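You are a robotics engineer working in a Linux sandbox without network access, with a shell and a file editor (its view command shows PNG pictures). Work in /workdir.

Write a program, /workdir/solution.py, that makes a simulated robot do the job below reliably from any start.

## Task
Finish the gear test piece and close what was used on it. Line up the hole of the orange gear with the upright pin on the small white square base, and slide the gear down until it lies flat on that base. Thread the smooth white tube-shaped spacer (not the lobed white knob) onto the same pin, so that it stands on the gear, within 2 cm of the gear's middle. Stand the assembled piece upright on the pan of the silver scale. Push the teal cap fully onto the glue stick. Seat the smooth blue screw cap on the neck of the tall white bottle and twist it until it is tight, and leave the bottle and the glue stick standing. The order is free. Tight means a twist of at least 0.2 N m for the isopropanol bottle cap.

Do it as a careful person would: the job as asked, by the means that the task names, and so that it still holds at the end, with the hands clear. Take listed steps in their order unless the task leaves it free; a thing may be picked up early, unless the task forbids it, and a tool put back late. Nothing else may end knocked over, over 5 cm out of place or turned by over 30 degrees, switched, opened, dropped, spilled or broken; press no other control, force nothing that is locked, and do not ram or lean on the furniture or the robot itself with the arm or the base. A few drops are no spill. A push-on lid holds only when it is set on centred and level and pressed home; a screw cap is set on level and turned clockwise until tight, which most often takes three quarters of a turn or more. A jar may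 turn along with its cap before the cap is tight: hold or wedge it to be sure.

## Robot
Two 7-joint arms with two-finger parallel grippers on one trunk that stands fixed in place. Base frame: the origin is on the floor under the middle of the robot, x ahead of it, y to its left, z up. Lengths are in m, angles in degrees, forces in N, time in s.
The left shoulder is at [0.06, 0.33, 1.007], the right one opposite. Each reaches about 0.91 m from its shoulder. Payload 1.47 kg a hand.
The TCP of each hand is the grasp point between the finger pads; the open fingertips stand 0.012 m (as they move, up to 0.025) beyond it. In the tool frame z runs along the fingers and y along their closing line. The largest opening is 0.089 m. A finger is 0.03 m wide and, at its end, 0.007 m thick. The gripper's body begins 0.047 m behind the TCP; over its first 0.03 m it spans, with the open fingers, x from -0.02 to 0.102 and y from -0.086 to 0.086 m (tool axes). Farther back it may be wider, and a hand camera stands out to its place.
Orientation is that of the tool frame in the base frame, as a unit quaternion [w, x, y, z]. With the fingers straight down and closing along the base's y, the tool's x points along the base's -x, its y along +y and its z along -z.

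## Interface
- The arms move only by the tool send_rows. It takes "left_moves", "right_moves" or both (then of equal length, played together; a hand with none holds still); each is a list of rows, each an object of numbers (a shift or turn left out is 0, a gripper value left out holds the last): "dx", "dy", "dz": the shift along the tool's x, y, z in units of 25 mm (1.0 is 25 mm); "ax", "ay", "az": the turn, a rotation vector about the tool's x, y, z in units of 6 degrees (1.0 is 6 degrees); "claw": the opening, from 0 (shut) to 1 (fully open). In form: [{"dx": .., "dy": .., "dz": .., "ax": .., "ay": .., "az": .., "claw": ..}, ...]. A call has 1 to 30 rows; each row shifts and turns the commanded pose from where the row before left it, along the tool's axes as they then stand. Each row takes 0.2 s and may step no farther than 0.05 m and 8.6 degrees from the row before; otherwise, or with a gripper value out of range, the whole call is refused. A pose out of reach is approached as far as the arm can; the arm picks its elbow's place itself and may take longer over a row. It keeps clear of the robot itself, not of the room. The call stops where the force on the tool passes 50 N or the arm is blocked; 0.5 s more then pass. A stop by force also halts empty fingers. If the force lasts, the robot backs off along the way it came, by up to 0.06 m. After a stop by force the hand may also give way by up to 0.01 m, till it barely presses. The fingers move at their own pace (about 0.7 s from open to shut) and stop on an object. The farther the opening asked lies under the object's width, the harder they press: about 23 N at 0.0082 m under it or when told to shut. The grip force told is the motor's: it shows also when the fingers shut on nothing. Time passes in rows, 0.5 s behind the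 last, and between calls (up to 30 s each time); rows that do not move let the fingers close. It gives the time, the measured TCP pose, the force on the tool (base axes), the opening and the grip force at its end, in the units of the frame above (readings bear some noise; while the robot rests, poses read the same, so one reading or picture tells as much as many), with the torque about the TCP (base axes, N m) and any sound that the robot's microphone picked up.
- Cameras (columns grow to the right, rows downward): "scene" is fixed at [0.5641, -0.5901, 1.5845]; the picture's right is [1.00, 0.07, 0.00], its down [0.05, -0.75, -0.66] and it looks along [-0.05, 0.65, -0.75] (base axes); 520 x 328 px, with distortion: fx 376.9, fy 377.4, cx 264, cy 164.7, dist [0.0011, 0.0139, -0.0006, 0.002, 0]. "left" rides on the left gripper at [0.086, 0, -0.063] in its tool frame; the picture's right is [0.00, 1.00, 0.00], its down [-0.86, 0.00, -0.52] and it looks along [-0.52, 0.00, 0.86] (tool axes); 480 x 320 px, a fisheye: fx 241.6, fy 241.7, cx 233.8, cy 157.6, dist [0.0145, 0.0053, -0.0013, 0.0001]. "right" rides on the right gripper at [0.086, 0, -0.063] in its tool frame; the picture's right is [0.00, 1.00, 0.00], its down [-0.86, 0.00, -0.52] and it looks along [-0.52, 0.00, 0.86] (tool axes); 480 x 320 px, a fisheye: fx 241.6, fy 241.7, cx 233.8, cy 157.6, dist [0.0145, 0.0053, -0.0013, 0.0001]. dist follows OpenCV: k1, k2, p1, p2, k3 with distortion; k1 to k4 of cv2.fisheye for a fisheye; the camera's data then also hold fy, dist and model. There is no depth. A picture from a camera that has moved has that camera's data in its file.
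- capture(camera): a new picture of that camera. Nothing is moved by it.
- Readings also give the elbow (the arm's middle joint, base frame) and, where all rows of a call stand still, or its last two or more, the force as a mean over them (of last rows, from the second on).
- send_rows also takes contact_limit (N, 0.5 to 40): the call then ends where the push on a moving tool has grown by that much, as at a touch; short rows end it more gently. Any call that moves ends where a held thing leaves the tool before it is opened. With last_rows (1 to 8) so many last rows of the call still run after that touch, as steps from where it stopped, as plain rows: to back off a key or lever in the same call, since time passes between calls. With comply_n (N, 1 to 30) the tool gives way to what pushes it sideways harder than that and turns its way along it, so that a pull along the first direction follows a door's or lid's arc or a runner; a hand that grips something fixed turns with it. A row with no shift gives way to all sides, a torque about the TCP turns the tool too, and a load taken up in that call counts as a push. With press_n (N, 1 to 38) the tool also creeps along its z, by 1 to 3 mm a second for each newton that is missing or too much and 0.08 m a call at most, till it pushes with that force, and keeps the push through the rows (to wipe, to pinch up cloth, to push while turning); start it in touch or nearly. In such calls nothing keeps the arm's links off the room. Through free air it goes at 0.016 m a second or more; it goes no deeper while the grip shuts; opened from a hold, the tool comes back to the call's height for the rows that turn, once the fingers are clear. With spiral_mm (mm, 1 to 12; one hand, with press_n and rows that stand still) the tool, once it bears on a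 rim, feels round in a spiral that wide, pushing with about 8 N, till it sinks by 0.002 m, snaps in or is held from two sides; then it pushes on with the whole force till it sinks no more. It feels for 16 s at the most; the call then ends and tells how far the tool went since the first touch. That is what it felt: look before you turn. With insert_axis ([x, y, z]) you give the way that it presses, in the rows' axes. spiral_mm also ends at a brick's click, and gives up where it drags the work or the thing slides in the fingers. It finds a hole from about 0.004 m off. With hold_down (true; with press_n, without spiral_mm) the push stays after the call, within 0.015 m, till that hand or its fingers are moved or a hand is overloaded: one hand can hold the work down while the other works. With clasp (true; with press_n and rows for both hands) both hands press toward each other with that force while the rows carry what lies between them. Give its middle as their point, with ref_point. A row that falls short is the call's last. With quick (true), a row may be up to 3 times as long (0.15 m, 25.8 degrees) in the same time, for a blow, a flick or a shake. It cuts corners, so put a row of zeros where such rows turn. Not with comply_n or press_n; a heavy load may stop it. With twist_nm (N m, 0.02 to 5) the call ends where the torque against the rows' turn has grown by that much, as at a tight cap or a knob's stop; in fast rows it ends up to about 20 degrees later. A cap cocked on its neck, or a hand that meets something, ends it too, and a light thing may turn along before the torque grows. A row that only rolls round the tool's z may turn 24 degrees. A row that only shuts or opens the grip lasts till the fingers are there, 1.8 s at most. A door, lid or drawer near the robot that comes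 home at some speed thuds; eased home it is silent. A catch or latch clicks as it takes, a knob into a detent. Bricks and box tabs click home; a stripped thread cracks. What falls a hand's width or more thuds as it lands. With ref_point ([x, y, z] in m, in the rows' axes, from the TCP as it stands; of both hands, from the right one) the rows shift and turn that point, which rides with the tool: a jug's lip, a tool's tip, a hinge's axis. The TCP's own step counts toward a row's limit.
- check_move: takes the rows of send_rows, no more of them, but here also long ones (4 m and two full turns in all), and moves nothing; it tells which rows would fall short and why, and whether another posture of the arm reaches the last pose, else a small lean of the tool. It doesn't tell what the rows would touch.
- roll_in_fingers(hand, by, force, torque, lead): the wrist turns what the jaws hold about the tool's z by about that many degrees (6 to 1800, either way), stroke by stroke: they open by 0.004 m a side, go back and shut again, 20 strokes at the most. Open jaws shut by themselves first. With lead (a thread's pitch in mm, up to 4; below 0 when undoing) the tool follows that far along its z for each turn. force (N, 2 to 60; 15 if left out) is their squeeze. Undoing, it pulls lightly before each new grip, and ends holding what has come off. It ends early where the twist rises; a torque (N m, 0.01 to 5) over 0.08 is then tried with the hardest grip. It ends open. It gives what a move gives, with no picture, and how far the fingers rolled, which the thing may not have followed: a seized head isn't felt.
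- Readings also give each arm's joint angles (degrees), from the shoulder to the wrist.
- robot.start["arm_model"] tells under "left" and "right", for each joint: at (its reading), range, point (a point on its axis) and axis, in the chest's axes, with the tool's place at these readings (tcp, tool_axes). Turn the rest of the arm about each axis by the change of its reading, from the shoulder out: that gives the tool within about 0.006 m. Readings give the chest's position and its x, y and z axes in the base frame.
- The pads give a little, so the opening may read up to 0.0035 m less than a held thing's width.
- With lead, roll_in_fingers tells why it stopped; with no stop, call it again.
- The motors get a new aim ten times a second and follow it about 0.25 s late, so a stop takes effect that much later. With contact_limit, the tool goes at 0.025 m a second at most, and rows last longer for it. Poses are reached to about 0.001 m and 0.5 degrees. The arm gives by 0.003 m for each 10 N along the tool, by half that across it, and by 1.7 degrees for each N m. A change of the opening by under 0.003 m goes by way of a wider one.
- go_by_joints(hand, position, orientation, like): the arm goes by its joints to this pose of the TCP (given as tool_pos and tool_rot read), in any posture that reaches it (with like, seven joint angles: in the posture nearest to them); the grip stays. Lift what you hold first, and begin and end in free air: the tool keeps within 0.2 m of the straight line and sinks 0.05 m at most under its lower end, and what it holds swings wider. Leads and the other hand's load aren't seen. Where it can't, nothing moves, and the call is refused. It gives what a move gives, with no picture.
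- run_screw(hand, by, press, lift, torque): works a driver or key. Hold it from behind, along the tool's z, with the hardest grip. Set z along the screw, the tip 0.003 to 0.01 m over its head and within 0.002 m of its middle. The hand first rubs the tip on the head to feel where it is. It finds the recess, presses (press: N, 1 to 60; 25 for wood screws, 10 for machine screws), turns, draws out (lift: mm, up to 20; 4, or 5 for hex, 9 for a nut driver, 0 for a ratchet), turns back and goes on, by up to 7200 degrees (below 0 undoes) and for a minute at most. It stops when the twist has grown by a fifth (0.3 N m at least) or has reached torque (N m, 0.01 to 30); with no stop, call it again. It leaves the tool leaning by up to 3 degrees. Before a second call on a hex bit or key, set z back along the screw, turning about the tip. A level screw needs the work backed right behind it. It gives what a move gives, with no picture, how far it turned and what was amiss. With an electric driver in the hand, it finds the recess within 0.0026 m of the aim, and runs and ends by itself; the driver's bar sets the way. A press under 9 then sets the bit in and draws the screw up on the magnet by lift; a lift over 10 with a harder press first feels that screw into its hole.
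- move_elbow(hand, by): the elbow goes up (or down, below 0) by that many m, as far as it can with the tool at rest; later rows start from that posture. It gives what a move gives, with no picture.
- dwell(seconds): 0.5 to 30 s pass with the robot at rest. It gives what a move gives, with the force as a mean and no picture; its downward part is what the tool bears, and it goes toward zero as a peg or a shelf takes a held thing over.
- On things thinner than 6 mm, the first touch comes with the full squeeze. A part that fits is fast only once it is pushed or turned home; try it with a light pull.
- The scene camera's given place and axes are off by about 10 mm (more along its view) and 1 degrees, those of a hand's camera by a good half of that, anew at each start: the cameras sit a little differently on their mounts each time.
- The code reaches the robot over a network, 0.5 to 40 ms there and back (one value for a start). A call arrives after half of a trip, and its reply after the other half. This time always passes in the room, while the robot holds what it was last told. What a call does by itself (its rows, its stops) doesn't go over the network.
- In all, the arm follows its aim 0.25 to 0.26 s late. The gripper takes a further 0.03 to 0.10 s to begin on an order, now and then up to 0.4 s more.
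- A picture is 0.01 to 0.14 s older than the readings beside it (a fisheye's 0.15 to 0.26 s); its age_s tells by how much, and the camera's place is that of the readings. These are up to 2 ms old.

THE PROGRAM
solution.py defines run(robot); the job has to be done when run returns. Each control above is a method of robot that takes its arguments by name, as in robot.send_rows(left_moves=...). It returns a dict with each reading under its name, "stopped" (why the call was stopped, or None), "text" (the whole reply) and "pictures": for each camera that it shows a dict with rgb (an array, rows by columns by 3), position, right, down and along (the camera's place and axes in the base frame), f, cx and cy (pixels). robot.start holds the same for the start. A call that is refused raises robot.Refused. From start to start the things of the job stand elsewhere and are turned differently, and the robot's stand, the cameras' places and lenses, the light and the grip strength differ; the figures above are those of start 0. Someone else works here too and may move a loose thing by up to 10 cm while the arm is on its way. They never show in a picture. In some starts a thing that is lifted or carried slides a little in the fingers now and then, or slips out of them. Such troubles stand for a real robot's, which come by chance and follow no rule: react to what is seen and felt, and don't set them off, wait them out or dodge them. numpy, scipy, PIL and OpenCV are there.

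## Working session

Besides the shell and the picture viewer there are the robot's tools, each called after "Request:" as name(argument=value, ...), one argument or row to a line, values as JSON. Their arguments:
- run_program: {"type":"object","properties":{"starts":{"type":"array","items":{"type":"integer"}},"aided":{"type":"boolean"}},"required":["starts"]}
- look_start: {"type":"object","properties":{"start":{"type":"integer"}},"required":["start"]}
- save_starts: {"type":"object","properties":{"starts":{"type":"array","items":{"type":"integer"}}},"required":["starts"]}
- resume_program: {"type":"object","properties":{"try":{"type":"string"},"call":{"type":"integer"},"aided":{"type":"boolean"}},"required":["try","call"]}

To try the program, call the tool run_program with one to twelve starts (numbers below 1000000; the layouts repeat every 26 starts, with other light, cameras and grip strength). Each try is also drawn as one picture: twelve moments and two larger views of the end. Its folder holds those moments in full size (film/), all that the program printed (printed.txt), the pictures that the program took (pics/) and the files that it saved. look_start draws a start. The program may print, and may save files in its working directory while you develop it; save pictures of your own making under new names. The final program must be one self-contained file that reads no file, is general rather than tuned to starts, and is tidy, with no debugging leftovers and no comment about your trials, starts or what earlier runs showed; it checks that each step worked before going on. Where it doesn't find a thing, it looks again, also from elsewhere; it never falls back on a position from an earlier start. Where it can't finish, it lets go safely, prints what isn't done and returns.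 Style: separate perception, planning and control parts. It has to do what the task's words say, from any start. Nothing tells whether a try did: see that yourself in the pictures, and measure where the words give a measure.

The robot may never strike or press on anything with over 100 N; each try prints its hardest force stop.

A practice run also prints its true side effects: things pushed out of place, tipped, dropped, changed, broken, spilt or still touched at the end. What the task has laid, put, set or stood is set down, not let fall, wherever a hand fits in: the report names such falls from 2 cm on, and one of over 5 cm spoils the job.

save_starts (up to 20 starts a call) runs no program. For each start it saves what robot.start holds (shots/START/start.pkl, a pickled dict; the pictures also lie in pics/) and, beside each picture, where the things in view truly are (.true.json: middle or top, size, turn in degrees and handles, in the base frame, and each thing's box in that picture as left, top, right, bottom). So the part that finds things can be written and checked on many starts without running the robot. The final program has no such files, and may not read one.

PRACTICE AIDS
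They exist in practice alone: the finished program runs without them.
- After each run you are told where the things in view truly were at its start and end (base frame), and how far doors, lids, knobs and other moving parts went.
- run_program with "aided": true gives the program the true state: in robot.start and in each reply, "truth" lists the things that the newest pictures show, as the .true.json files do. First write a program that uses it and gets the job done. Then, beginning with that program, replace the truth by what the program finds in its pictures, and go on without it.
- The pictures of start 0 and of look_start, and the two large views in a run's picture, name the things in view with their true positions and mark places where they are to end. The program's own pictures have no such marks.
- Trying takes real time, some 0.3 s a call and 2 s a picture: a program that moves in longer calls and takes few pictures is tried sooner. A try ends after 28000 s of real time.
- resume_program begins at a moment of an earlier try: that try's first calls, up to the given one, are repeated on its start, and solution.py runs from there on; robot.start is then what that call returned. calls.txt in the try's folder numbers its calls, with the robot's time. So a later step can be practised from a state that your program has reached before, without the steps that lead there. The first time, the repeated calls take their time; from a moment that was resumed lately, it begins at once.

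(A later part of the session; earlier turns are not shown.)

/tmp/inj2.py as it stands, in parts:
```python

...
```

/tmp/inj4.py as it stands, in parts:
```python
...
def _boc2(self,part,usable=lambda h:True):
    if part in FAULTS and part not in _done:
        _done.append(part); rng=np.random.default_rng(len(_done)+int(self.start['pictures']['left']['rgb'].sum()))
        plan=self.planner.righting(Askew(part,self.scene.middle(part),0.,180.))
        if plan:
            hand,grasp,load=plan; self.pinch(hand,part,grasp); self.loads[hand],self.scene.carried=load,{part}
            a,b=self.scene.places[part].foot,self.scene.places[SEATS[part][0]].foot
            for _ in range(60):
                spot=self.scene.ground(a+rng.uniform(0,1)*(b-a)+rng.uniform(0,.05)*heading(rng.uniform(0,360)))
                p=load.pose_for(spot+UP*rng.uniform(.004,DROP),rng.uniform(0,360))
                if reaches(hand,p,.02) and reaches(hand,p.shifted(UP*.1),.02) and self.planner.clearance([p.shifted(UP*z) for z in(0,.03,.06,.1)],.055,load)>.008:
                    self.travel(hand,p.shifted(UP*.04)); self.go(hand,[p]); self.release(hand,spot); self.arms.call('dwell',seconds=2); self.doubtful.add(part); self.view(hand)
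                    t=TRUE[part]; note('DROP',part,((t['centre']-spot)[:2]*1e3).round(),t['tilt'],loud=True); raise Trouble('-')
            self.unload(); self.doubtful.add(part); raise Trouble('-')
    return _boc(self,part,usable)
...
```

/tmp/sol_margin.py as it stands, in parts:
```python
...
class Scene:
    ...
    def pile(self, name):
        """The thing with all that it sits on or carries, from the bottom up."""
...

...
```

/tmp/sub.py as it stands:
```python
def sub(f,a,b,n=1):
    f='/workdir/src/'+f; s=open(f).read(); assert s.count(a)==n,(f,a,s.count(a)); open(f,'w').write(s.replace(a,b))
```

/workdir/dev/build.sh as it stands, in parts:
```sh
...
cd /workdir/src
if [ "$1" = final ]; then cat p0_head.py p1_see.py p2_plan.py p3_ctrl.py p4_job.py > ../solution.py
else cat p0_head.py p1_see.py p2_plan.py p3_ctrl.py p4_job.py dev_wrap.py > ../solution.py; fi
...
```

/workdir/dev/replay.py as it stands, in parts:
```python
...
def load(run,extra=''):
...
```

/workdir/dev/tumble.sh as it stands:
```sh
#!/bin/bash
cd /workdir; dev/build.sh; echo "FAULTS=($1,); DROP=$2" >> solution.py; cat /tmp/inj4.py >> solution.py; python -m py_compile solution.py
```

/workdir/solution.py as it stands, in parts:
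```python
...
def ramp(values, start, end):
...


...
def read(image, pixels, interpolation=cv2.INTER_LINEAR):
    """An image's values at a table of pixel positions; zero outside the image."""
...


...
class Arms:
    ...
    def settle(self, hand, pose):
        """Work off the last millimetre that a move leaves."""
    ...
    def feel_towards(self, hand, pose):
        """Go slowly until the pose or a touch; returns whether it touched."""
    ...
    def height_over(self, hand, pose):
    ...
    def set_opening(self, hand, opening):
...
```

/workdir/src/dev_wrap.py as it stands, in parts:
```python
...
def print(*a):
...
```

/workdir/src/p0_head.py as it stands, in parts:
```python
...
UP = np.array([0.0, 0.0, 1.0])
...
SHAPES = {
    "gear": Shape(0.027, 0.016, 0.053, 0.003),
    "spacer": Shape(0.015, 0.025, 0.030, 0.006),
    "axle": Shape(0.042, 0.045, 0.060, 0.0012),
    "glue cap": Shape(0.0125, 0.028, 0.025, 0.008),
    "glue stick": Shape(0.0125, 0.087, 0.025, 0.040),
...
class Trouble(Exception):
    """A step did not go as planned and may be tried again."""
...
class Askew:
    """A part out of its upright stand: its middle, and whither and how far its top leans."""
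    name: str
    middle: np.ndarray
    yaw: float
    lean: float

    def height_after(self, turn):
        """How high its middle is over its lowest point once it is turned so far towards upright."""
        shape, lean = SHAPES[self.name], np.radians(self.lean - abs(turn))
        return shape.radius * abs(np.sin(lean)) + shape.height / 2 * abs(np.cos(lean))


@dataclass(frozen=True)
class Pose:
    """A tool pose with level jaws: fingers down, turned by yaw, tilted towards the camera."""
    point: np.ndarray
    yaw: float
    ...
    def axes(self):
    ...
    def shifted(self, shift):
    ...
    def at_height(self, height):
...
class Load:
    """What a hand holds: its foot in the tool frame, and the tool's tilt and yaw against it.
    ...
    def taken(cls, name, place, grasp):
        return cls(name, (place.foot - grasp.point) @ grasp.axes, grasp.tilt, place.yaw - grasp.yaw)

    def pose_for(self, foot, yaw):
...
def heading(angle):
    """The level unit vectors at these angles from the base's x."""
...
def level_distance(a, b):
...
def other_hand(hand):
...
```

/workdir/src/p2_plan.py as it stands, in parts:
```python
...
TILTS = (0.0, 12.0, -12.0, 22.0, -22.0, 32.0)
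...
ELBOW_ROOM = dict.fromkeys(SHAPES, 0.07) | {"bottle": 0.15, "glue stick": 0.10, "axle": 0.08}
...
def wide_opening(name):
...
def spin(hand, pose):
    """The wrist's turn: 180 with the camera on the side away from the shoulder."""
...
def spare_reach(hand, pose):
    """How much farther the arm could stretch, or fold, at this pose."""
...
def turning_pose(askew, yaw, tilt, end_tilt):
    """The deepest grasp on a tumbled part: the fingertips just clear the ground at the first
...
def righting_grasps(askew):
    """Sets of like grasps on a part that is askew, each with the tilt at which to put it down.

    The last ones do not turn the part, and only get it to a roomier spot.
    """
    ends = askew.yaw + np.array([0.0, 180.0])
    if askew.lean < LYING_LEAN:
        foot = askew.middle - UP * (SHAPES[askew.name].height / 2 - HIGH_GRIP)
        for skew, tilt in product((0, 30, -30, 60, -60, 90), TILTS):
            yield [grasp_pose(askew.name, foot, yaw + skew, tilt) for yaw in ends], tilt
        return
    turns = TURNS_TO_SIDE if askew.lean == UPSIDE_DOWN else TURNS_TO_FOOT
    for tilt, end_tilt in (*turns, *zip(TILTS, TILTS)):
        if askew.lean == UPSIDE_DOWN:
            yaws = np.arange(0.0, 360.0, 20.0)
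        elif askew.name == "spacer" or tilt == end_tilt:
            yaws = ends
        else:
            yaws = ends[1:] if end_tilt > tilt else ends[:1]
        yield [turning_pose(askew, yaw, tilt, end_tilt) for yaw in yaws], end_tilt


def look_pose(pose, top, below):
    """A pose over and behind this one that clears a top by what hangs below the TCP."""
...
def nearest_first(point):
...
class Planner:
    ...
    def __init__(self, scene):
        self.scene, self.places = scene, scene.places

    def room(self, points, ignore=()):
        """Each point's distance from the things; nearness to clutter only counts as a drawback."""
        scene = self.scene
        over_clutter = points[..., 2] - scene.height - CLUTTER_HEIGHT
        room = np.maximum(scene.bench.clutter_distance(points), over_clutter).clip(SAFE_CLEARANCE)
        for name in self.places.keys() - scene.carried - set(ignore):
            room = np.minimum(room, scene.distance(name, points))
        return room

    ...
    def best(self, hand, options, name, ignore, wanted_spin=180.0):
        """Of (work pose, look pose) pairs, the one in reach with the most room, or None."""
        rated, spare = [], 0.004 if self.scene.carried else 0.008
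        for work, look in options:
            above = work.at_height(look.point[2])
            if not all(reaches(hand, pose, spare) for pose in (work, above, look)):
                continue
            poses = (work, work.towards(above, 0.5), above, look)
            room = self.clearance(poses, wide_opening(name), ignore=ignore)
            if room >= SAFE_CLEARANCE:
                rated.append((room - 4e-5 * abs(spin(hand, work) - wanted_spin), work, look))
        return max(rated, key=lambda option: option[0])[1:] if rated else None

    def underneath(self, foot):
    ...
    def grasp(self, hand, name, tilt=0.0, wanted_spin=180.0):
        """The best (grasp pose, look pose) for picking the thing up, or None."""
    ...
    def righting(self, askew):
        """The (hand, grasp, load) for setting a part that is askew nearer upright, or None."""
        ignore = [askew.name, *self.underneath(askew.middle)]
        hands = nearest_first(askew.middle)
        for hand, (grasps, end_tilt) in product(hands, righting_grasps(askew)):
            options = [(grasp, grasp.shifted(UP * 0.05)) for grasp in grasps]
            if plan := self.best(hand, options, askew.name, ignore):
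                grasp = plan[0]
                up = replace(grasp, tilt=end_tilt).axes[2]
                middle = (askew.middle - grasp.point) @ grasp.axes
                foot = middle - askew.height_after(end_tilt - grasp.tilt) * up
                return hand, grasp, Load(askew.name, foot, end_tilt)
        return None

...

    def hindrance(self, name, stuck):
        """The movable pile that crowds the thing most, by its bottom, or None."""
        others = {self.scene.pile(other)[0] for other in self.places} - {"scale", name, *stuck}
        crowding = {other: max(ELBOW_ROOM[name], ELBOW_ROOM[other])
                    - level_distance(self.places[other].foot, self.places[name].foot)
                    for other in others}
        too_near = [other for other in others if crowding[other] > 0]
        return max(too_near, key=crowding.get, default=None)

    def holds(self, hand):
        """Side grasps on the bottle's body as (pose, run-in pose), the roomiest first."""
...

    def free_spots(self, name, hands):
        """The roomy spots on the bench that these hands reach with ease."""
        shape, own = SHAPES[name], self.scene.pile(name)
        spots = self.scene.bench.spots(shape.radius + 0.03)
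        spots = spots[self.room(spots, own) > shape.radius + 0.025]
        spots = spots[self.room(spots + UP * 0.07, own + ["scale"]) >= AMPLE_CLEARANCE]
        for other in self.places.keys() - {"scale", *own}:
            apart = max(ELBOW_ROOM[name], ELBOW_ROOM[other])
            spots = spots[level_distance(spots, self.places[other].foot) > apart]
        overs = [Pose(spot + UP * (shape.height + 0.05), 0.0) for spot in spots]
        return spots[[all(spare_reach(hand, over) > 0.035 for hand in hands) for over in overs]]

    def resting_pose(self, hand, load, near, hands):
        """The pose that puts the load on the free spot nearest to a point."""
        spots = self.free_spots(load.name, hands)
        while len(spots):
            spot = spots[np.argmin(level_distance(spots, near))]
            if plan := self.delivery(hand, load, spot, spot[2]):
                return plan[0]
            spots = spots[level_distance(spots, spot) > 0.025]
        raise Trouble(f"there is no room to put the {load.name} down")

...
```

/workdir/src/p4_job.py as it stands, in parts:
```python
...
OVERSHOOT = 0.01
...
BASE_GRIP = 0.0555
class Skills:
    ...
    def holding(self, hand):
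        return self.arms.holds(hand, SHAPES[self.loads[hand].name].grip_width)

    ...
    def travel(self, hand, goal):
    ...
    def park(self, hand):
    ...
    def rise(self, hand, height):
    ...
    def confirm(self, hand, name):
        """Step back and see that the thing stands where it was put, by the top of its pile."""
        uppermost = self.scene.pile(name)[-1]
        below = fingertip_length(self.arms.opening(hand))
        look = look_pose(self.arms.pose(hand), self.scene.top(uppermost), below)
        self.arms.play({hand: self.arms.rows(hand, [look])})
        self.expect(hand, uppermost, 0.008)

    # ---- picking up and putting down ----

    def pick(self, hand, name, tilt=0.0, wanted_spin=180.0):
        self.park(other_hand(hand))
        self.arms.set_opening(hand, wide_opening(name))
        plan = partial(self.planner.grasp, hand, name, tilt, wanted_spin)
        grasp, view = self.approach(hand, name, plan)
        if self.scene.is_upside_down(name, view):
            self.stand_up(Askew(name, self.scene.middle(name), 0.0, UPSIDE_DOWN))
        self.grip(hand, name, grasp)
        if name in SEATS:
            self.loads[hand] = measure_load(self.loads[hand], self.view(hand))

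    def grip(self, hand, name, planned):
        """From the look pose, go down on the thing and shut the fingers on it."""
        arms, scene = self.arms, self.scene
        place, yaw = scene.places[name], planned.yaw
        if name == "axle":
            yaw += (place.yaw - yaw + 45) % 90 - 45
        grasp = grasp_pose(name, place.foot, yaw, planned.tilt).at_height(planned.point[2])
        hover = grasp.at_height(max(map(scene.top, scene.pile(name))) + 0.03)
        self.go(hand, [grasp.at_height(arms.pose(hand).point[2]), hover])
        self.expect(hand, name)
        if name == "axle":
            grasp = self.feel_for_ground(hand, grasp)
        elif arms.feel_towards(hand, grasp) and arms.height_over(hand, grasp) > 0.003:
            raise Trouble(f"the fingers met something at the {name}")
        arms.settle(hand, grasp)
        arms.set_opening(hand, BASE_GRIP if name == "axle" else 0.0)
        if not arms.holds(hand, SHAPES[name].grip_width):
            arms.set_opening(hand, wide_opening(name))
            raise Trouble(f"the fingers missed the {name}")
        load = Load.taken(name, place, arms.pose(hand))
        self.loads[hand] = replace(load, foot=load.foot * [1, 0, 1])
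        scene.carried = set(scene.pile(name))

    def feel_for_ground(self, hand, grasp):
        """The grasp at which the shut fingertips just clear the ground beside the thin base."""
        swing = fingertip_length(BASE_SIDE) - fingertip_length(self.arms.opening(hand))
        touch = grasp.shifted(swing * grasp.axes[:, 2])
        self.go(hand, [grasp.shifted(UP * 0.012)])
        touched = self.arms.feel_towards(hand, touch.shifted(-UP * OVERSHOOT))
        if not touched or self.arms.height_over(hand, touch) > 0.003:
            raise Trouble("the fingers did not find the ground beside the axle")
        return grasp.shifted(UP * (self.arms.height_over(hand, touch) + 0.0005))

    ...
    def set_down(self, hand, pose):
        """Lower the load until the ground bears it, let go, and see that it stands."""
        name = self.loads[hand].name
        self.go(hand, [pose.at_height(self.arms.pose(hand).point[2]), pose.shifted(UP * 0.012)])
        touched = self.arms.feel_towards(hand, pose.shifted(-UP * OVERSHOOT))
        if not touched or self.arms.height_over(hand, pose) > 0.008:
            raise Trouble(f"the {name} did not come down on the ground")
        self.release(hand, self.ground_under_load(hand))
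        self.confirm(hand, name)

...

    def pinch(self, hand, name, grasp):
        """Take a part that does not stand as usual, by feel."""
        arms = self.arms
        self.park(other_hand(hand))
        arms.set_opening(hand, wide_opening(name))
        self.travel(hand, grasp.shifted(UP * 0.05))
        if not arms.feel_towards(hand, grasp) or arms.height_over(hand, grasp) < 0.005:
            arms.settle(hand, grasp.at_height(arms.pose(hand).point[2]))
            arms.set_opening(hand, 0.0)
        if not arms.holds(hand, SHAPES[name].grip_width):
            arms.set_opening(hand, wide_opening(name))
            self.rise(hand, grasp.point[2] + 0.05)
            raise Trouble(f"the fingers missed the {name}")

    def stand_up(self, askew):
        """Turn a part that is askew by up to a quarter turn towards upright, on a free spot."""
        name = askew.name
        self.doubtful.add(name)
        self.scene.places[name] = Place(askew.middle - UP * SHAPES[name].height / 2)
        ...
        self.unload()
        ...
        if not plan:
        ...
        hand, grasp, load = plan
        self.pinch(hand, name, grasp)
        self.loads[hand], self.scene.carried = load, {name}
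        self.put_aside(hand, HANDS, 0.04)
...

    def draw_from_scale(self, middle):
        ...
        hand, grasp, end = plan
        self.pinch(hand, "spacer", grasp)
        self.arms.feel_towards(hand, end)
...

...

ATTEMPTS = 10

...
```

View /tmp/a.png

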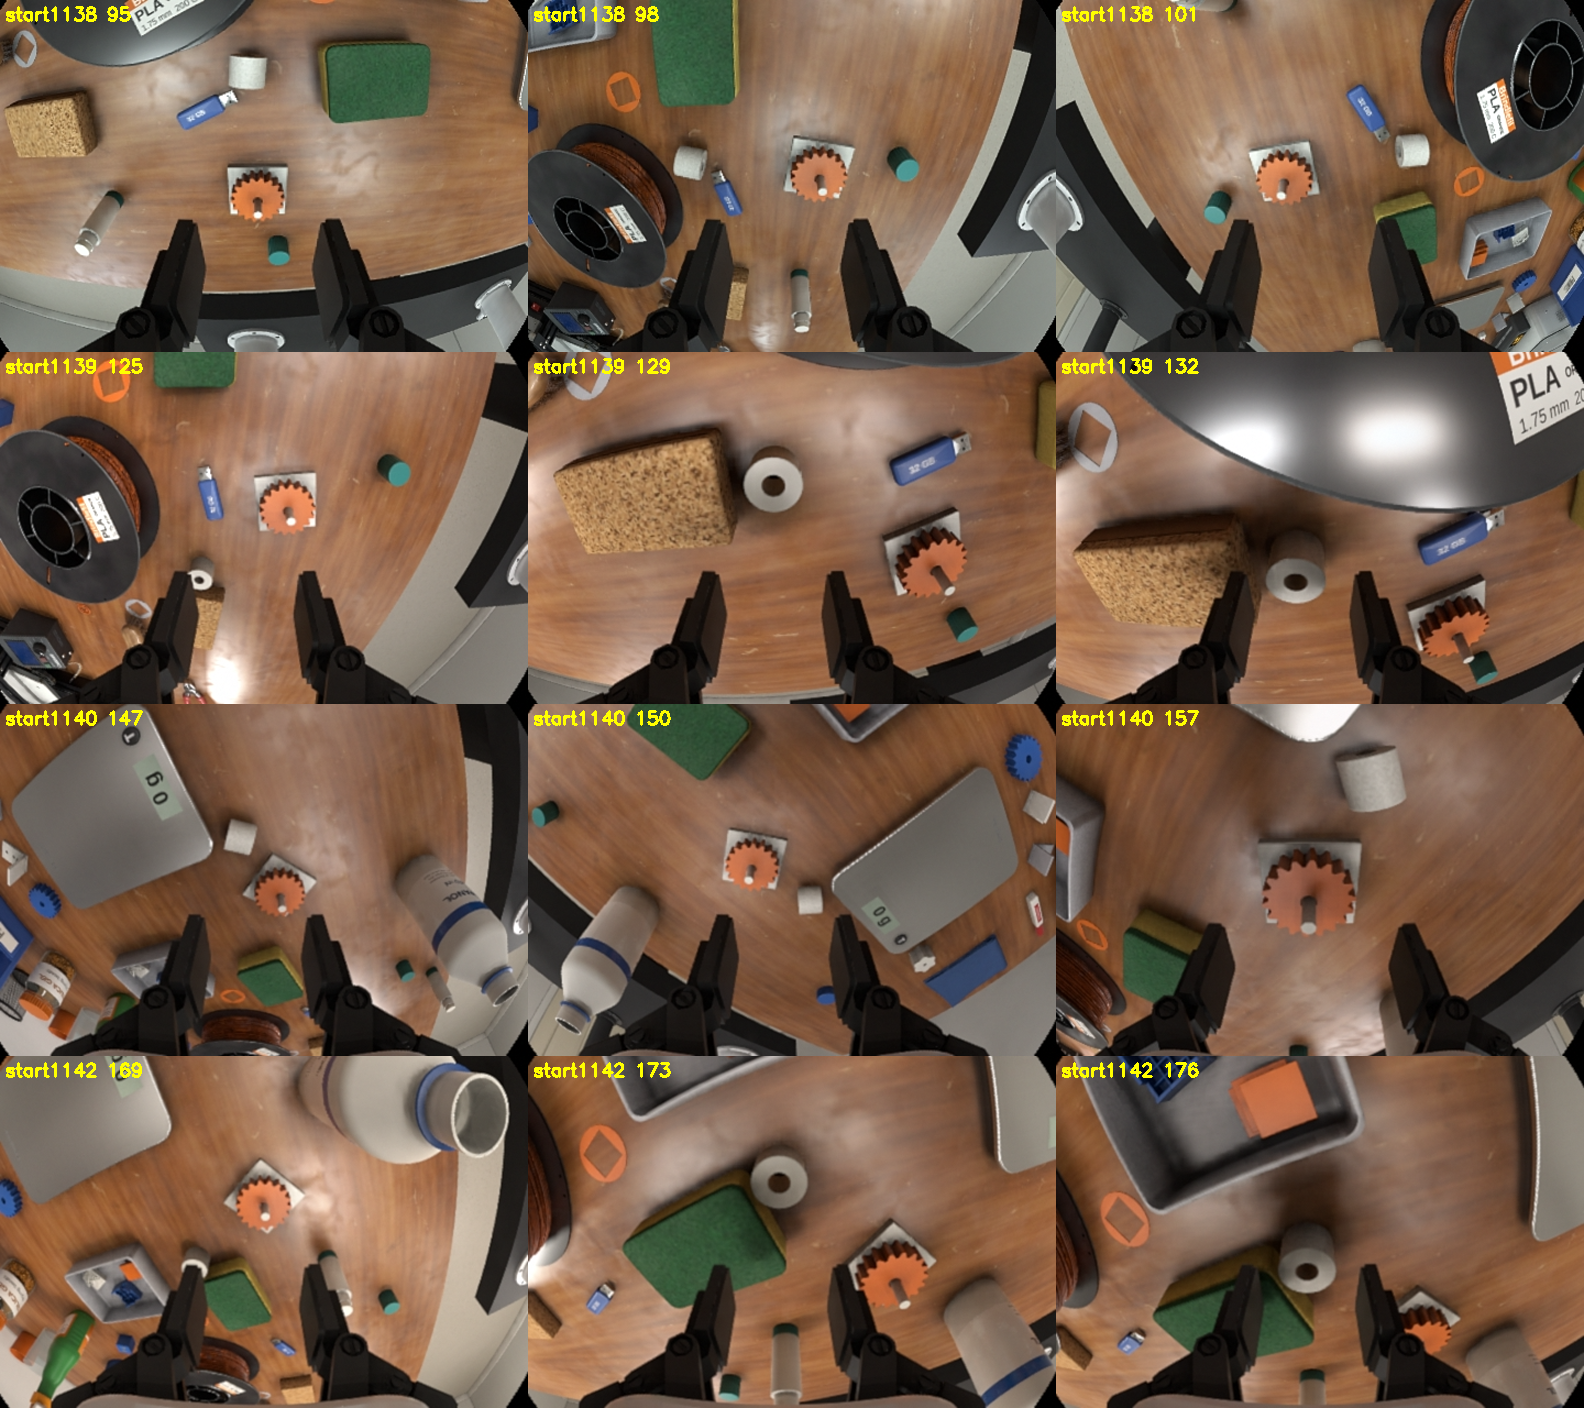

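```bash
cd /workdir; python - <<'E'
import sys; sys.path.insert(0,'/tmp')
from sub import sub
sub('p0_head.py','''        return shape.radius * abs(np.sin(lean)) + shape.height / 2 * abs(np.cos(lean))
''','''        return shape.radius * abs(np.sin(lean)) + shape.height / 2 * abs(np.cos(lean))

    def width_in(self, grasp):
        """How far apart it keeps the jaws; they meet its ends if it lies along their line."""
        along = abs(grasp.axes[:, 1] @ heading(self.yaw)) * np.sin(np.radians(self.lean))
        return SHAPES[self.name].height if along > 0.8 else SHAPES[self.name].grip_width
''')
sub('p0_head.py','''    name: str
    foot: np.ndarray
    tilt: float = 0.0
''','''    name: str
    width: float
    foot: np.ndarray
    tilt: float = 0.0
''')
sub('p0_head.py','''        return cls(name, (place.foot - grasp.point) @ grasp.axes, grasp.tilt, place.yaw - grasp.yaw)
''','''        foot = (place.foot - grasp.point) @ grasp.axes
        return cls(name, SHAPES[name].grip_width, foot, grasp.tilt, place.yaw - grasp.yaw)
''')
sub('p2_plan.py','''        yield [turning_pose(askew, yaw, tilt, end_tilt) for yaw in yaws], end_tilt
''','''        yield [turning_pose(askew, yaw, tilt, end_tilt) for yaw in yaws], end_tilt
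    for tilt in TILTS:
        yield [turning_pose(askew, yaw, tilt, tilt) for yaw in ends + 90.0], tilt
''')
sub('p2_plan.py','''        self.scene, self.places = scene, scene.places

''','''        self.scene, self.places = scene, scene.places
        self.balked = []

    def balks(self, pose):
        """How often the hand has met something on its way down to poses like this one."""
        turns = [(pose.yaw - other.yaw + 90.0) % 180.0 - 90.0 for other in self.balked
                 if level_distance(pose.point, other.point) < 0.03]
        return sum(ramp(abs(turn), 60.0, 0.0) for turn in turns)

''')
sub('p2_plan.py','''                rated.append((room - 4e-5 * abs(spin(hand, work) - wanted_spin), work, look))
        return max(rated, key=lambda option: option[0])[1:] if rated else None
''','''                drawback = 4e-5 * abs(spin(hand, work) - wanted_spin) + 0.06 * self.balks(work)
                rated.append((room - drawback, work, look))
        return max(rated, key=lambda option: option[0])[1:] if rated else None
''')
sub('p2_plan.py','''            options = [(grasp, grasp.shifted(UP * 0.05)) for grasp in grasps]
            if plan := self.best(hand, options, askew.name, ignore):''','''            options = [(grasp, grasp.shifted(UP * 0.05)) for grasp in grasps
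                       if self.balks(grasp) < 0.5]
            if plan := self.best(hand, options, askew.name, ignore):''')
sub('p2_plan.py','Load(askew.name, foot, end_tilt)','Load(askew.name, askew.width_in(grasp), foot, end_tilt)')
sub('p2_plan.py','''            spots = spots[level_distance(spots, self.places[other].foot) > apart]
''','''            spots = spots[level_distance(spots, self.places[other].foot) > apart]
        for pose in self.balked:
            spots = spots[level_distance(spots, pose.point) > 0.05]
''')
sub('p4_job.py','self.arms.holds(hand, SHAPES[self.loads[hand].name].grip_width)','self.arms.holds(hand, self.loads[hand].width)')
sub('p4_job.py','''    # ---- picking up and putting down ----

''','''    # ---- picking up and putting down ----

    def descend(self, hand, pose, slack, beyond=0.0):
        """Feel down to the pose or so far beyond it; returns whether the hand touched there."""
        touched = self.arms.feel_towards(hand, pose.shifted(-UP * beyond))
        if touched and self.arms.height_over(hand, pose) > slack:
            self.planner.balked.append(pose)
            self.rise(hand, self.arms.pose(hand).point[2] + 0.02)
            raise Trouble(f"the {hand} hand met something on its way down")
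        return touched

    def shut_on(self, hand, name, width):
        self.arms.set_opening(hand, BASE_GRIP if name == "axle" else 0.0)
        if not self.arms.holds(hand, width):
            self.arms.set_opening(hand, wide_opening(name))
            self.rise(hand, self.arms.pose(hand).point[2] + 0.05)
            raise Trouble(f"the fingers missed the {name}")

''')
sub('p4_job.py','''        elif arms.feel_towards(hand, grasp) and arms.height_over(hand, grasp) > 0.003:
            raise Trouble(f"the fingers met something at the {name}")
        arms.settle(hand, grasp)
        arms.set_opening(hand, BASE_GRIP if name == "axle" else 0.0)
        if not arms.holds(hand, SHAPES[name].grip_width):
            arms.set_opening(hand, wide_opening(name))
            raise Trouble(f"the fingers missed the {name}")
''','''        else:
            self.descend(hand, grasp, 0.003)
        arms.settle(hand, grasp)
        self.shut_on(hand, name, SHAPES[name].grip_width)
''')
sub('p4_job.py','''        touched = self.arms.feel_towards(hand, touch.shifted(-UP * OVERSHOOT))
        if not touched or self.arms.height_over(hand, touch) > 0.003:
''','''        if not self.descend(hand, touch, 0.003, OVERSHOOT):
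''')
sub('p4_job.py','''        touched = self.arms.feel_towards(hand, pose.shifted(-UP * OVERSHOOT))
        if not touched or self.arms.height_over(hand, pose) > 0.008:
''','''        if not self.descend(hand, pose, 0.008, OVERSHOOT):
''')
sub('p4_job.py','''    def pinch(self, hand, name, grasp):
        """Take a part that does not stand as usual, by feel."""
        arms = self.arms
        self.park(other_hand(hand))
        arms.set_opening(hand, wide_opening(name))
        self.travel(hand, grasp.shifted(UP * 0.05))
        if not arms.feel_towards(hand, grasp) or arms.height_over(hand, grasp) < 0.005:
            arms.settle(hand, grasp.at_height(arms.pose(hand).point[2]))
            arms.set_opening(hand, 0.0)
        if not arms.holds(hand, SHAPES[name].grip_width):
            arms.set_opening(hand, wide_opening(name))
            self.rise(hand, grasp.point[2] + 0.05)
            raise Trouble(f"the fingers missed the {name}")
''','''    def pinch(self, hand, name, grasp, width):
        """Take a part that does not stand as usual, by feel."""
        self.park(other_hand(hand))
        self.arms.set_opening(hand, wide_opening(name))
        self.travel(hand, grasp.shifted(UP * 0.05))
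        self.descend(hand, grasp, 0.005)
        self.arms.settle(hand, grasp.at_height(self.arms.pose(hand).point[2]))
        self.shut_on(hand, name, width)
''')
sub('p4_job.py','self.pinch(hand, name, grasp)\n','self.pinch(hand, name, grasp, load.width)\n')
sub('p4_job.py','self.pinch(hand, "spacer", grasp)','self.pinch(hand, "spacer", grasp, SHAPES["spacer"].grip_width)')
sub('p4_job.py','ATTEMPTS = 10','ATTEMPTS = 12')
s=open('/tmp/inj4.py').read().replace('self.pinch(hand,part,grasp)','self.pinch(hand,part,grasp,load.width)'); open('/tmp/inj4.py','w').write(s)
E
grep -n 'Load(' src/p[0-4]_*.py | grep -v stub; dev/build.sh; cat /tmp/inj2.py >> solution.py; python -m py_compile solution.py; cat runs/042_start1138/calls.txt | sed -n 89,93p | cut -c1-120
```

```text
src/p2_plan.py:237:                return hand, grasp, Load(askew.name, askew.width_in(grasp), foot, end_tilt)
2035 ../solution.py
89 119.5 s send_rows
90 120.5 s dwell
91 120.5 s capture
92 121.8 s send_rows
93 123.3 s send_rows
```

Request:
run_program(
  starts=[1138,1139,1140,1142],
  aided=true,
)

```text
start 1138: the program ran to its end; ended at 434 s after 232 calls; force stops 0; side effects: bin spacer white tipped; picture: runs/043_start1138/film.png
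truly, at the start (base frame, m): printed gear middle [0.325, 0.109, 0.768], turned -71.0 degrees; test axle foot top [0.483, 0.3, 0.767], turned -4.0 degrees; printed spacer middle [0.462, 0.167, 0.772], turned 102.0 degrees; printed test axle middle [0.483, 0.3, 0.782], turned -4.0 degrees; kitchen scale pan top [0.708, -0.1, 0.778], turned -90.0 degrees; glue stick middle [0.478, 0.474, 0.803], turned -96.0 degrees; isopropanol bottle middle [0.523, -0.168, 0.851], turned 81.0 degrees; glue stick cap middle [0.4, 0.28, 0.774], turned -90.0 degrees; isopropanol bottle cap middle [0.45, -0.2, 0.768], turned -90.0 degrees; kitchen scale tare button middle [0.604, -0.155, 0.779], slid to -0.0 (shut 0.0, open 0.002); usb stick middle [0.575, 0.34, 0.764], turned -70.0 degrees; sponge middle [0.6, 0.19, 0.776]; printed knob middle [0.61, -0.23, 0.772], turned 12.0 degrees; kitchen scale middle [0.69, -0.1, 0.769], turned -90.0 degrees
truly, at the end (base frame, m): printed gear middle [0.483, 0.3, 0.776], turned -33.0 degrees; test axle foot top [0.483, 0.3, 0.767], turned -4.0 degrees; printed spacer middle [0.6, 0.301, 0.774], turned -85.0 degrees; printed test axle middle [0.483, 0.3, 0.782], turned -4.0 degrees; kitchen scale pan top [0.708, -0.1, 0.778], turned -90.0 degrees; glue stick middle [0.478, 0.474, 0.803], turned -96.0 degrees; isopropanol bottle middle [0.523, -0.168, 0.851], turned 81.0 degrees; sanding block middle [0.585, 0.52, 0.775], turned -95.0 degrees; glue stick cap middle [0.4, 0.28, 0.774], turned -90.0 degrees
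truly, parts that move: kitchen scale tare button slides from 0 (shut) to 2 (open) mm: -0 at the start, -0 to -0 on the way, -0 at the end
81 DROP [117.  -0.  14.] 90
81 Trouble: -
91 askew spacer (array([599., 303., 775.]), 5, 90.0) ([0.6, 0.301, 0.774], 90, -85.0)
95 Trouble: the left hand met something on its way down
104 askew spacer (array([600., 302., 774.]), 4, 90.0) ([0.6, 0.301, 0.774], 90, -85.0)
108 Trouble: the left hand met something on its way down
131 askew spacer (array([600., 302., 774.]), 5, 90.0) ([0.6, 0.301, 0.774], 90, -85.0)
131 Trouble: no hand can get at the spacer
140 askew spacer (array([600., 302., 774.]), 4, 90.0) ([0.6, 0.301, 0.774], 90, -85.0)
140 Trouble: no hand can get at the spacer
149 askew spacer (array([600., 302., 774.]), 4, 90.0) ([0.6, 0.301, 0.774], 90, -85.0)
149 Trouble: no hand can get at the spacer
172 askew spacer (array([600., 302., 774.]), 4, 90.0) ([0.6, 0.301, 0.774], 90, -85.0)
172 Trouble: no hand can get at the spacer
181 askew spacer (array([600., 302., 774.]), 5, 90.0) ([0.6, 0.301, 0.774], 90, -85.0)
181 Trouble: no hand can get at the spacer
190 askew spacer (array([600., 302., 774.]), 5, 90.0) ([0.6, 0.301, 0.774], 90, -85.0)
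190 Trouble: no hand can get at the spacer
213 askew spacer (array([600., 302., 774.]), 4, 90.0) ([0.6, 0.301, 0.774], 90, -85.0)
213 Trouble: no hand can get at the spacer
222 askew spacer (array([600., 302., 774.]), 4, 90.0) ([0.6, 0.301, 0.774], 90, -85.0)
222 Trouble: no hand can get at the spacer
231 askew spacer (array([600., 302., 774.]), 4, 90.0) ([0.6, 0.301, 0.774], 90, -85.0)
231 Trouble: no hand can get at the spacer
231 Not done: the test piece, assembled and on the scale

start 1139: the program ran to its end; ended at 475 s after 273 calls; force stops 0; side effects: bin spacer white tipped; picture: runs/043_start1139/film.png
truly, at the start (base frame, m): printed gear middle [0.484, 0.293, 0.768], turned 81.0 degrees; test axle foot top [0.599, 0.287, 0.767], turned 14.0 degrees; printed spacer middle [0.621, 0.157, 0.772], turned -154.0 degrees; printed test axle middle [0.599, 0.287, 0.782], turned 14.0 degrees; kitchen scale pan top [0.808, -0.15, 0.778], turned -90.0 degrees; glue stick middle [0.626, 0.061, 0.803], turned 91.0 degrees; isopropanol bottle middle [0.584, -0.364, 0.851], turned 103.0 degrees; isopropanol bottle cap middle [0.55, -0.25, 0.768], turned -90.0 degrees; glue stick cap middle [0.5, 0.23, 0.774], turned -90.0 degrees
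truly, at the end (base frame, m): printed gear middle [0.598, 0.287, 0.776], turned 128.0 degrees; test axle foot top [0.599, 0.287, 0.767], turned 15.0 degrees; printed spacer middle [0.716, 0.388, 0.774], turned 103.0 degrees; printed test axle middle [0.599, 0.287, 0.782], turned 15.0 degrees; kitchen scale pan top [0.808, -0.15, 0.778], turned -90.0 degrees; glue stick middle [0.626, 0.061, 0.803], turned 91.0 degrees; isopropanol bottle middle [0.584, -0.364, 0.851], turned 103.0 degrees
truly, parts that move: kitchen scale tare button slides from 0 (shut) to 2 (open) mm: -0 at the start, -0 to -0 on the way, -0 at the end
83 DROP [  3. -61.  14.] 90
83 Trouble: -
93 askew spacer (array([599., 227., 774.]), 80, 90.0) ([0.6, 0.226, 0.774], 90, 170.0)
109 Trouble: the spacer had to be stood up
138 DROP [119. 101.  14.] 90
138 Trouble: -
162 askew spacer (array([714., 388., 774.]), 13, 90.0) ([0.716, 0.388, 0.774], 90, 103.0)
166 Trouble: the left hand met something on its way down
177 askew spacer (array([714., 388., 774.]), 12, 90.0) ([0.716, 0.388, 0.774], 90, 103.0)
181 Trouble: the left hand met something on its way down
190 askew spacer (array([714., 388., 774.]), 13, 90.0) ([0.716, 0.388, 0.774], 90, 103.0)
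190 Trouble: no hand can get at the spacer
213 askew spacer (array([714., 388., 774.]), 13, 90.0) ([0.716, 0.388, 0.774], 90, 103.0)
213 Trouble: no hand can get at the spacer
222 askew spacer (array([714., 388., 773.]), 13, 90.0) ([0.716, 0.388, 0.774], 90, 103.0)
222 Trouble: no hand can get at the spacer
231 askew spacer (array([714., 388., 773.]), 13, 90.0) ([0.716, 0.388, 0.774], 90, 103.0)
231 Trouble: no hand can get at the spacer
254 askew spacer (array([714., 388., 773.]), 13, 90.0) ([0.716, 0.388, 0.774], 90, 103.0)
254 Trouble: no hand can get at the spacer
263 askew spacer (array([715., 388., 774.]), 13, 90.0) ([0.716, 0.388, 0.774], 90, 103.0)
263 Trouble: no hand can get at the spacer
272 askew spacer (array([714., 388., 773.]), 13, 90.0) ([0.716, 0.388, 0.774], 90, 103.0)
272 Trouble: no hand can get at the spacer
272 Not done: the test piece, assembled and on the scale

start 1140: the program ran to its end; ended at 674 s after 442 calls; force stops 0; side effects: bin spacer white tipped; ipa bottle was pushed out of place; picture: runs/043_start1140/film.png
truly, at the start (base frame, m): printed gear middle [0.452, 0.188, 0.768], turned 68.0 degrees; test axle foot top [0.54, 0.051, 0.767], turned 125.0 degrees; printed spacer middle [0.459, 0.003, 0.772], turned 67.0 degrees; printed test axle middle [0.54, 0.051, 0.782], turned 125.0 degrees; kitchen scale pan top [0.708, -0.1, 0.778], turned -90.0 degrees; glue stick middle [0.339, 0.339, 0.803], turned 121.0 degrees; isopropanol bottle middle [0.372, 0.028, 0.851], turned -45.0 degrees; glue stick cap middle [0.4, 0.28, 0.774], turned -90.0 degrees; usb stick middle [0.575, 0.34, 0.764], turned -70.0 degrees; sponge middle [0.6, 0.19, 0.776]; sanding block middle [0.585, 0.52, 0.775], turned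 -95.0 degrees
truly, at the end (base frame, m): printed gear middle [0.69, -0.098, 0.794], turned -57.0 degrees; test axle foot top [0.691, -0.099, 0.785], turned 20.0 degrees; printed spacer middle [0.692, -0.098, 0.814], turned 71.0 degrees; printed test axle middle [0.691, -0.099, 0.8], turned 20.0 degrees; kitchen scale pan top [0.708, -0.1, 0.778], turned -90.0 degrees; glue stick middle [0.339, 0.339, 0.803], turned 121.0 degrees; isopropanol bottle middle [0.491, 0.4, 0.851], turned 4.0 degrees; sanding block middle [0.585, 0.52, 0.775], turned -95.0 degrees; glue stick cap middle [0.4, 0.28, 0.774], turned -90.0 degrees
truly, parts that move: kitchen scale tare button slides from 0 (shut) to 2 (open) mm: -0 at the start, -0 to -0 on the way, -0 at the end; isopropanol sprayer trigger turns from 0 (shut) to 20 (open) degrees: -0 at the start, -0 to -0 on the way, -0 at the end
110 DROP [-20. -80.  15.] 90
110 Trouble: -
121 askew spacer (array([519., -31., 773.]), 0, 90.0) ([0.519, -0.03, 0.774], 90, 91.0)
139 Trouble: the spacer had to be stood up
166 DROP [-102.   -9.   15.] 90
166 Trouble: -
189 askew spacer (array([708., 177., 772.]), 93, 72.0) ([0.437, 0.041, 0.774], 90, 21.0)
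193 Trouble: the left hand met something on its way down
202 askew spacer None ([0.437, 0.041, 0.774], 90, 21.0)
243 measure spacer 1 q 0.13 [ 609.8 -227.1  759.3] [-0.28  2.87]
253 askew spacer None ([0.437, 0.041, 0.774], 90, 21.0)
289 askew spacer (array([437.,  41., 774.]), 112, 90.0) ([0.437, 0.041, 0.774], 90, 21.0)
300 Trouble: there is no room to put the bottle down
309 askew spacer None ([0.437, 0.041, 0.774], 90, 21.0)
353 askew spacer (array([438.,  41., 774.]), 112, 90.0) ([0.437, 0.041, 0.774], 90, 21.0)
369 Trouble: the spacer had to be stood up

start 1142: the program ran to its end; ended at 375 s after 248 calls; force stops 0; side effects: none; picture: runs/043_start1142/film.png
truly, at the start (base frame, m): printed gear middle [0.415, 0.16, 0.768], turned -82.0 degrees; test axle foot top [0.576, 0.025, 0.767], turned 32.0 degrees; printed spacer middle [0.478, 0.14, 0.772], turned -41.0 degrees; printed test axle middle [0.576, 0.025, 0.782], turned 32.0 degrees; kitchen scale pan top [0.758, -0.15, 0.778], turned -90.0 degrees; glue stick middle [0.527, 0.128, 0.803], turned -164.0 degrees; isopropanol bottle middle [0.48, -0.064, 0.851], turned -7.0 degrees; isopropanol bottle cap middle [0.5, -0.25, 0.768], turned -90.0 degrees; glue stick cap middle [0.45, 0.23, 0.774], turned -90.0 degrees; kitchen scale tare button middle [0.654, -0.205, 0.779], slid to -0.0 (shut 0.0, open 0.002)
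truly, at the end (base frame, m): printed gear middle [0.741, -0.152, 0.794], turned -75.0 degrees; test axle foot top [0.741, -0.152, 0.785], turned 100.0 degrees; printed spacer middle [0.741, -0.152, 0.814], turned -53.0 degrees; printed test axle middle [0.741, -0.152, 0.8], turned 100.0 degrees; kitchen scale pan top [0.758, -0.15, 0.778], turned -90.0 degrees; glue stick middle [0.527, 0.128, 0.803], turned -164.0 degrees; isopropanol bottle middle [0.48, -0.064, 0.851], turned -7.0 degrees
truly, parts that move: kitchen scale tare button slides from 0 (shut) to 2 (open) mm: -0 at the start, -0 to -0 on the way, -0 at the end
43 measure gear 1 q 0.07 [419.7 157.9 761.1] [ 5.21 -0.27]
43 Trouble: the gear is not where it should be
104 DROP [-138.   41.   13.] 90
104 Trouble: -
115 askew spacer (array([435.,  64., 774.]), 166, 90.0) ([0.436, 0.065, 0.774], 90, 77.0)
131 Trouble: the spacer had to be stood up
172 DROP [111.  57.  11.] 0
172 Trouble: -
188 Trouble: the left hand met something on its way down
```

```bash
cd /workdir; grep -n 'relocate.*\(go/move\|feel\|set_opening\)' runs/043_start1140/notes.txt | sed 's#run/attempt/##; s#search/search_askew/stand_up/##; s#search/search_nearby/search_askew/stand_up/##' | cut -c1-190 | awk -F: '{print}' | tail -32 | cut -d: -f2- | cut -c1-170; grep -l 'ipa bottle' runs/*/printed.txt 2>/dev/null | head; python - <<'E'
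import json,glob
f=sorted(glob.glob('/workdir/shots/*/pics/*scene*.true.json'))[0]
t=json.load(open(f)); t=t if isinstance(t,list) else t['things']
print([(x['name'],[round(c,2) for c in x.get('centre',[])]) for x in t if 'iso' in x['name'] or 'ipa' in x['name']])
E
```

```text
66 send_rows finish_piece/bring_over_carrier/fetch/relocate/pick/set_opening  | l t90.1 [0.5016, 0.0645, 0.835] F[-0.8, 0.5, -0.6] Tz0.01 w0.0477 j7 17.3  
67 send_rows finish_piece/bring_over_carrier/fetch/relocate/pick/approach/travel/_go2/go/move  | l t95.3 [0.4947, 0.0254, 0.8445] F[-0.3, -0.1, 0.1] Tz-0.02 w0.0477 j7 -1
70 send_rows finish_piece/bring_over_carrier/fetch/relocate/pick/grip/_go2/go/move  | l t97.7 [0.4585, 0.003, 0.814] F[0.2, -0.7, 0.3] Tz-0.01 w0.0477 j7 -109.4  
73 send_rows finish_piece/bring_over_carrier/fetch/relocate/pick/grip/descend/feel_towards {'contact_limit': 4.0} | l t101.1 [0.4603, 0.0047, 0.7936] F[0.2, -0.7, -0.1] T
79 send_rows finish_piece/bring_over_carrier/fetch/relocate/pick/grip/shut_on/set_opening  | l t106.8 [0.4599, 0.0045, 0.7929] F[0.0, -0.3, -0.1] Tz-0.02 w0.0282 j7 -109.
82 send_rows finish_piece/bring_over_carrier/fetch/relocate/put_aside/travel/_go2/go/move  | l t114.8 [0.5134, -0.0213, 0.8779] F[-0.1, 0.5, 0.9] Tz0.02 w0.0282 j7 73.7  
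83 send_rows finish_piece/bring_over_carrier/fetch/relocate/put_aside/travel/_go2/go/move  | l t117.1 [0.5088, -0.0392, 0.8083] F[0.4, 0.6, -0.3] Tz0.01 w0.0282 j7 103.9 
84 send_rows finish_piece/bring_over_carrier/fetch/relocate/put_aside/set_down/_go2/go/move  | l t118.2 [0.5086, -0.0399, 0.8047] F[0.8, 0.4, -0.3] Tz0.0 w0.0282 j7 104.0
85 send_rows finish_piece/bring_over_carrier/fetch/relocate/put_aside/set_down/descend/feel_towards {'contact_limit': 4.0} | l t120.0 [0.5088, -0.0405, 0.7929] F[-0.1, -0
86 send_rows finish_piece/bring_over_carrier/fetch/relocate/put_aside/set_down/release/set_opening  | l t121.0 [0.5076, -0.0403, 0.7931] F[-0.3, 1.0, -0.1] Tz0.0 w0.0478 
290 send_rows finish_piece/bring_over_carrier/fetch/pick/approach/make_room/relocate/pick/park/travel/_go2/go/move  | r t443.0 [0.3059, -0.549, 1.1057] F[-0.4, 0.7, -0.5]
291 send_rows finish_piece/bring_over_carrier/fetch/pick/approach/make_room/relocate/pick/set_opening  | l t443.8 [0.4712, 0.222, 1.0295] F[0.4, 1.2, -0.2] Tz0.01 w0.0474
292 send_rows finish_piece/bring_over_carrier/fetch/pick/approach/make_room/relocate/pick/approach/travel/_go2/go/move  | l t448.5 [0.3411, 0.055, 1.0005] F[0.0, 0.0, 0.6
295 send_rows finish_piece/bring_over_carrier/fetch/pick/approach/make_room/relocate/pick/grip/_go2/go/move  | l t450.9 [0.371, 0.0283, 0.9717] F[0.4, 0.1, -0.5] Tz0.0 w0
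298 send_rows finish_piece/bring_over_carrier/fetch/pick/approach/make_room/relocate/pick/grip/descend/feel_towards {'contact_limit': 4.0} | l t454.0 [0.3702, 0.0261, 0.9
300 send_rows finish_piece/bring_over_carrier/fetch/pick/approach/make_room/relocate/pick/grip/shut_on/set_opening  | l t456.1 [0.3714, 0.0282, 0.9533] F[0.5, -0.1, 0.8] 
[('isopropanol bottle', [0.59, -0.28, 0.85]), ('isopropanol bottle cap', [0.55, -0.2, 0.77])]
```

View /workdir/runs/043_start1140/film.png

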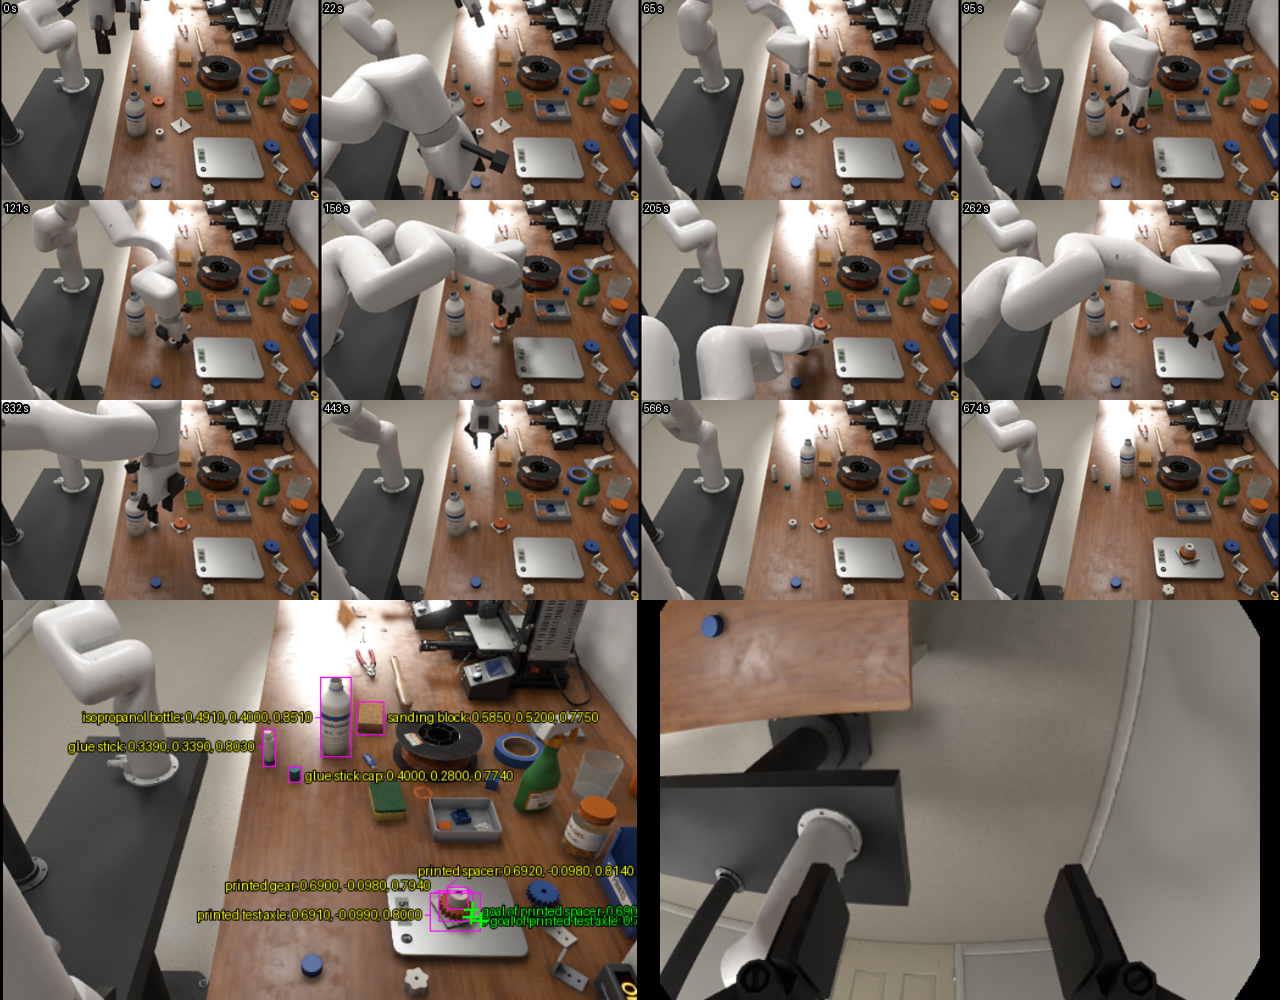

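```bash
cd /workdir; export OMP_NUM_THREADS=1; python - <<'E'
import sys; sys.path.insert(0,'/tmp')
from sub import sub
sub('p2_plan.py','''        turns = [(pose.yaw - other.yaw + 90.0) % 180.0 - 90.0 for other in self.balked
                 if level_distance(pose.point, other.point) < 0.03]
        return sum(ramp(abs(turn), 60.0, 0.0) for turn in turns)
''','''        return sum(ramp(abs(pose.axes[:, 1] @ other.axes[:, 1]), 0.5, 1.0)
                   * ramp(pose.axes[:, 2] @ other.axes[:, 2], 0.0, 1.0)
                   for other in self.balked if level_distance(pose.point, other.point) < 0.04)
''')
sub('p2_plan.py','''        hands = nearest_first(askew.middle)
        for hand, (grasps, end_tilt) in product(hands, righting_grasps(askew)):
            options = [(grasp, grasp.shifted(UP * 0.05)) for grasp in grasps
                       if self.balks(grasp) < 0.5]
''','''        ways = [(hand, *way) for hand in nearest_first(askew.middle)
                for way in righting_grasps(askew)]
        for hand, grasps, end_tilt in sorted(ways, key=lambda way: min(map(self.balks, way[1]))):
            options = [(grasp, grasp.shifted(UP * 0.05)) for grasp in grasps]
''')
sub('p2_plan.py','''    def hindrance(self, name, stuck):
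        """The movable pile that crowds the thing most, by its bottom, or None."""
        others = {self.scene.pile(other)[0] for other in self.places} - {"scale", name, *stuck}
        crowding = {other: max(ELBOW_ROOM[name], ELBOW_ROOM[other])
                    - level_distance(self.places[other].foot, self.places[name].foot)
                    for other in others}
        too_near = [other for other in others if crowding[other] > 0]
        return max(too_near, key=crowding.get, default=None)
''','''    def crowding(self, name, spots):
        """For each other movable pile, by its bottom: how much too near it is to these spots."""
        others = {self.scene.pile(other)[0] for other in self.places}
        return {other: np.maximum(max(ELBOW_ROOM[name], ELBOW_ROOM[other])
                                  - level_distance(spots, self.places[other].foot), 0.0)
                for other in others - {"scale", *self.scene.pile(name)}}

    def hindrance(self, name, stuck):
        """The pile that crowds the thing most and is not stuck itself, or None."""
        crowding = self.crowding(name, self.places[name].foot)
        too_near = [other for other in crowding.keys() - set(stuck) if crowding[other] > 0]
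        return max(too_near, key=crowding.get, default=None)
''')
sub('p2_plan.py','''    def free_spots(self, name, hands):
        """The roomy spots on the bench that these hands reach with ease."""''','''    def free_spots(self, name, near, hands):
        """The free spots that these hands reach with ease; roomy ones near a point come first."""''')
sub('p2_plan.py','''        for other in self.places.keys() - {"scale", *own}:
            apart = max(ELBOW_ROOM[name], ELBOW_ROOM[other])
            spots = spots[level_distance(spots, self.places[other].foot) > apart]
''','')
sub('p2_plan.py','''        return spots[[all(spare_reach(hand, over) > 0.035 for hand in hands) for over in overs]]
''','''        spots = spots[[all(spare_reach(hand, over) > 0.035 for hand in hands) for over in overs]]
        drawbacks = level_distance(spots, near) + 5 * sum(self.crowding(name, spots).values())
        return spots[np.argsort(drawbacks)]
''')
sub('p2_plan.py','''        """The pose that puts the load on the free spot nearest to a point."""
        spots = self.free_spots(load.name, hands)
        while len(spots):
            spot = spots[np.argmin(level_distance(spots, near))]
''','''        """The pose that puts the load on a free spot near a point."""
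        spots = self.free_spots(load.name, near, hands)
        while len(spots):
            spot = spots[0]
''')
E
dev/build.sh final; grep -n 'capture' runs/043_start1140/notes.txt | awk -F'[: ]' '$2>165 && $2<204 {printf "%s ", $2}'; echo; python dev/pics.py /tmp/a.png 1.0 3 043_start1140:183,186,189,196,199,202; ls /tmp/mg | wc -l
```

```text
1977 ../solution.py
166 170 173 177 180 183 186 189 196 199 202 
102
```

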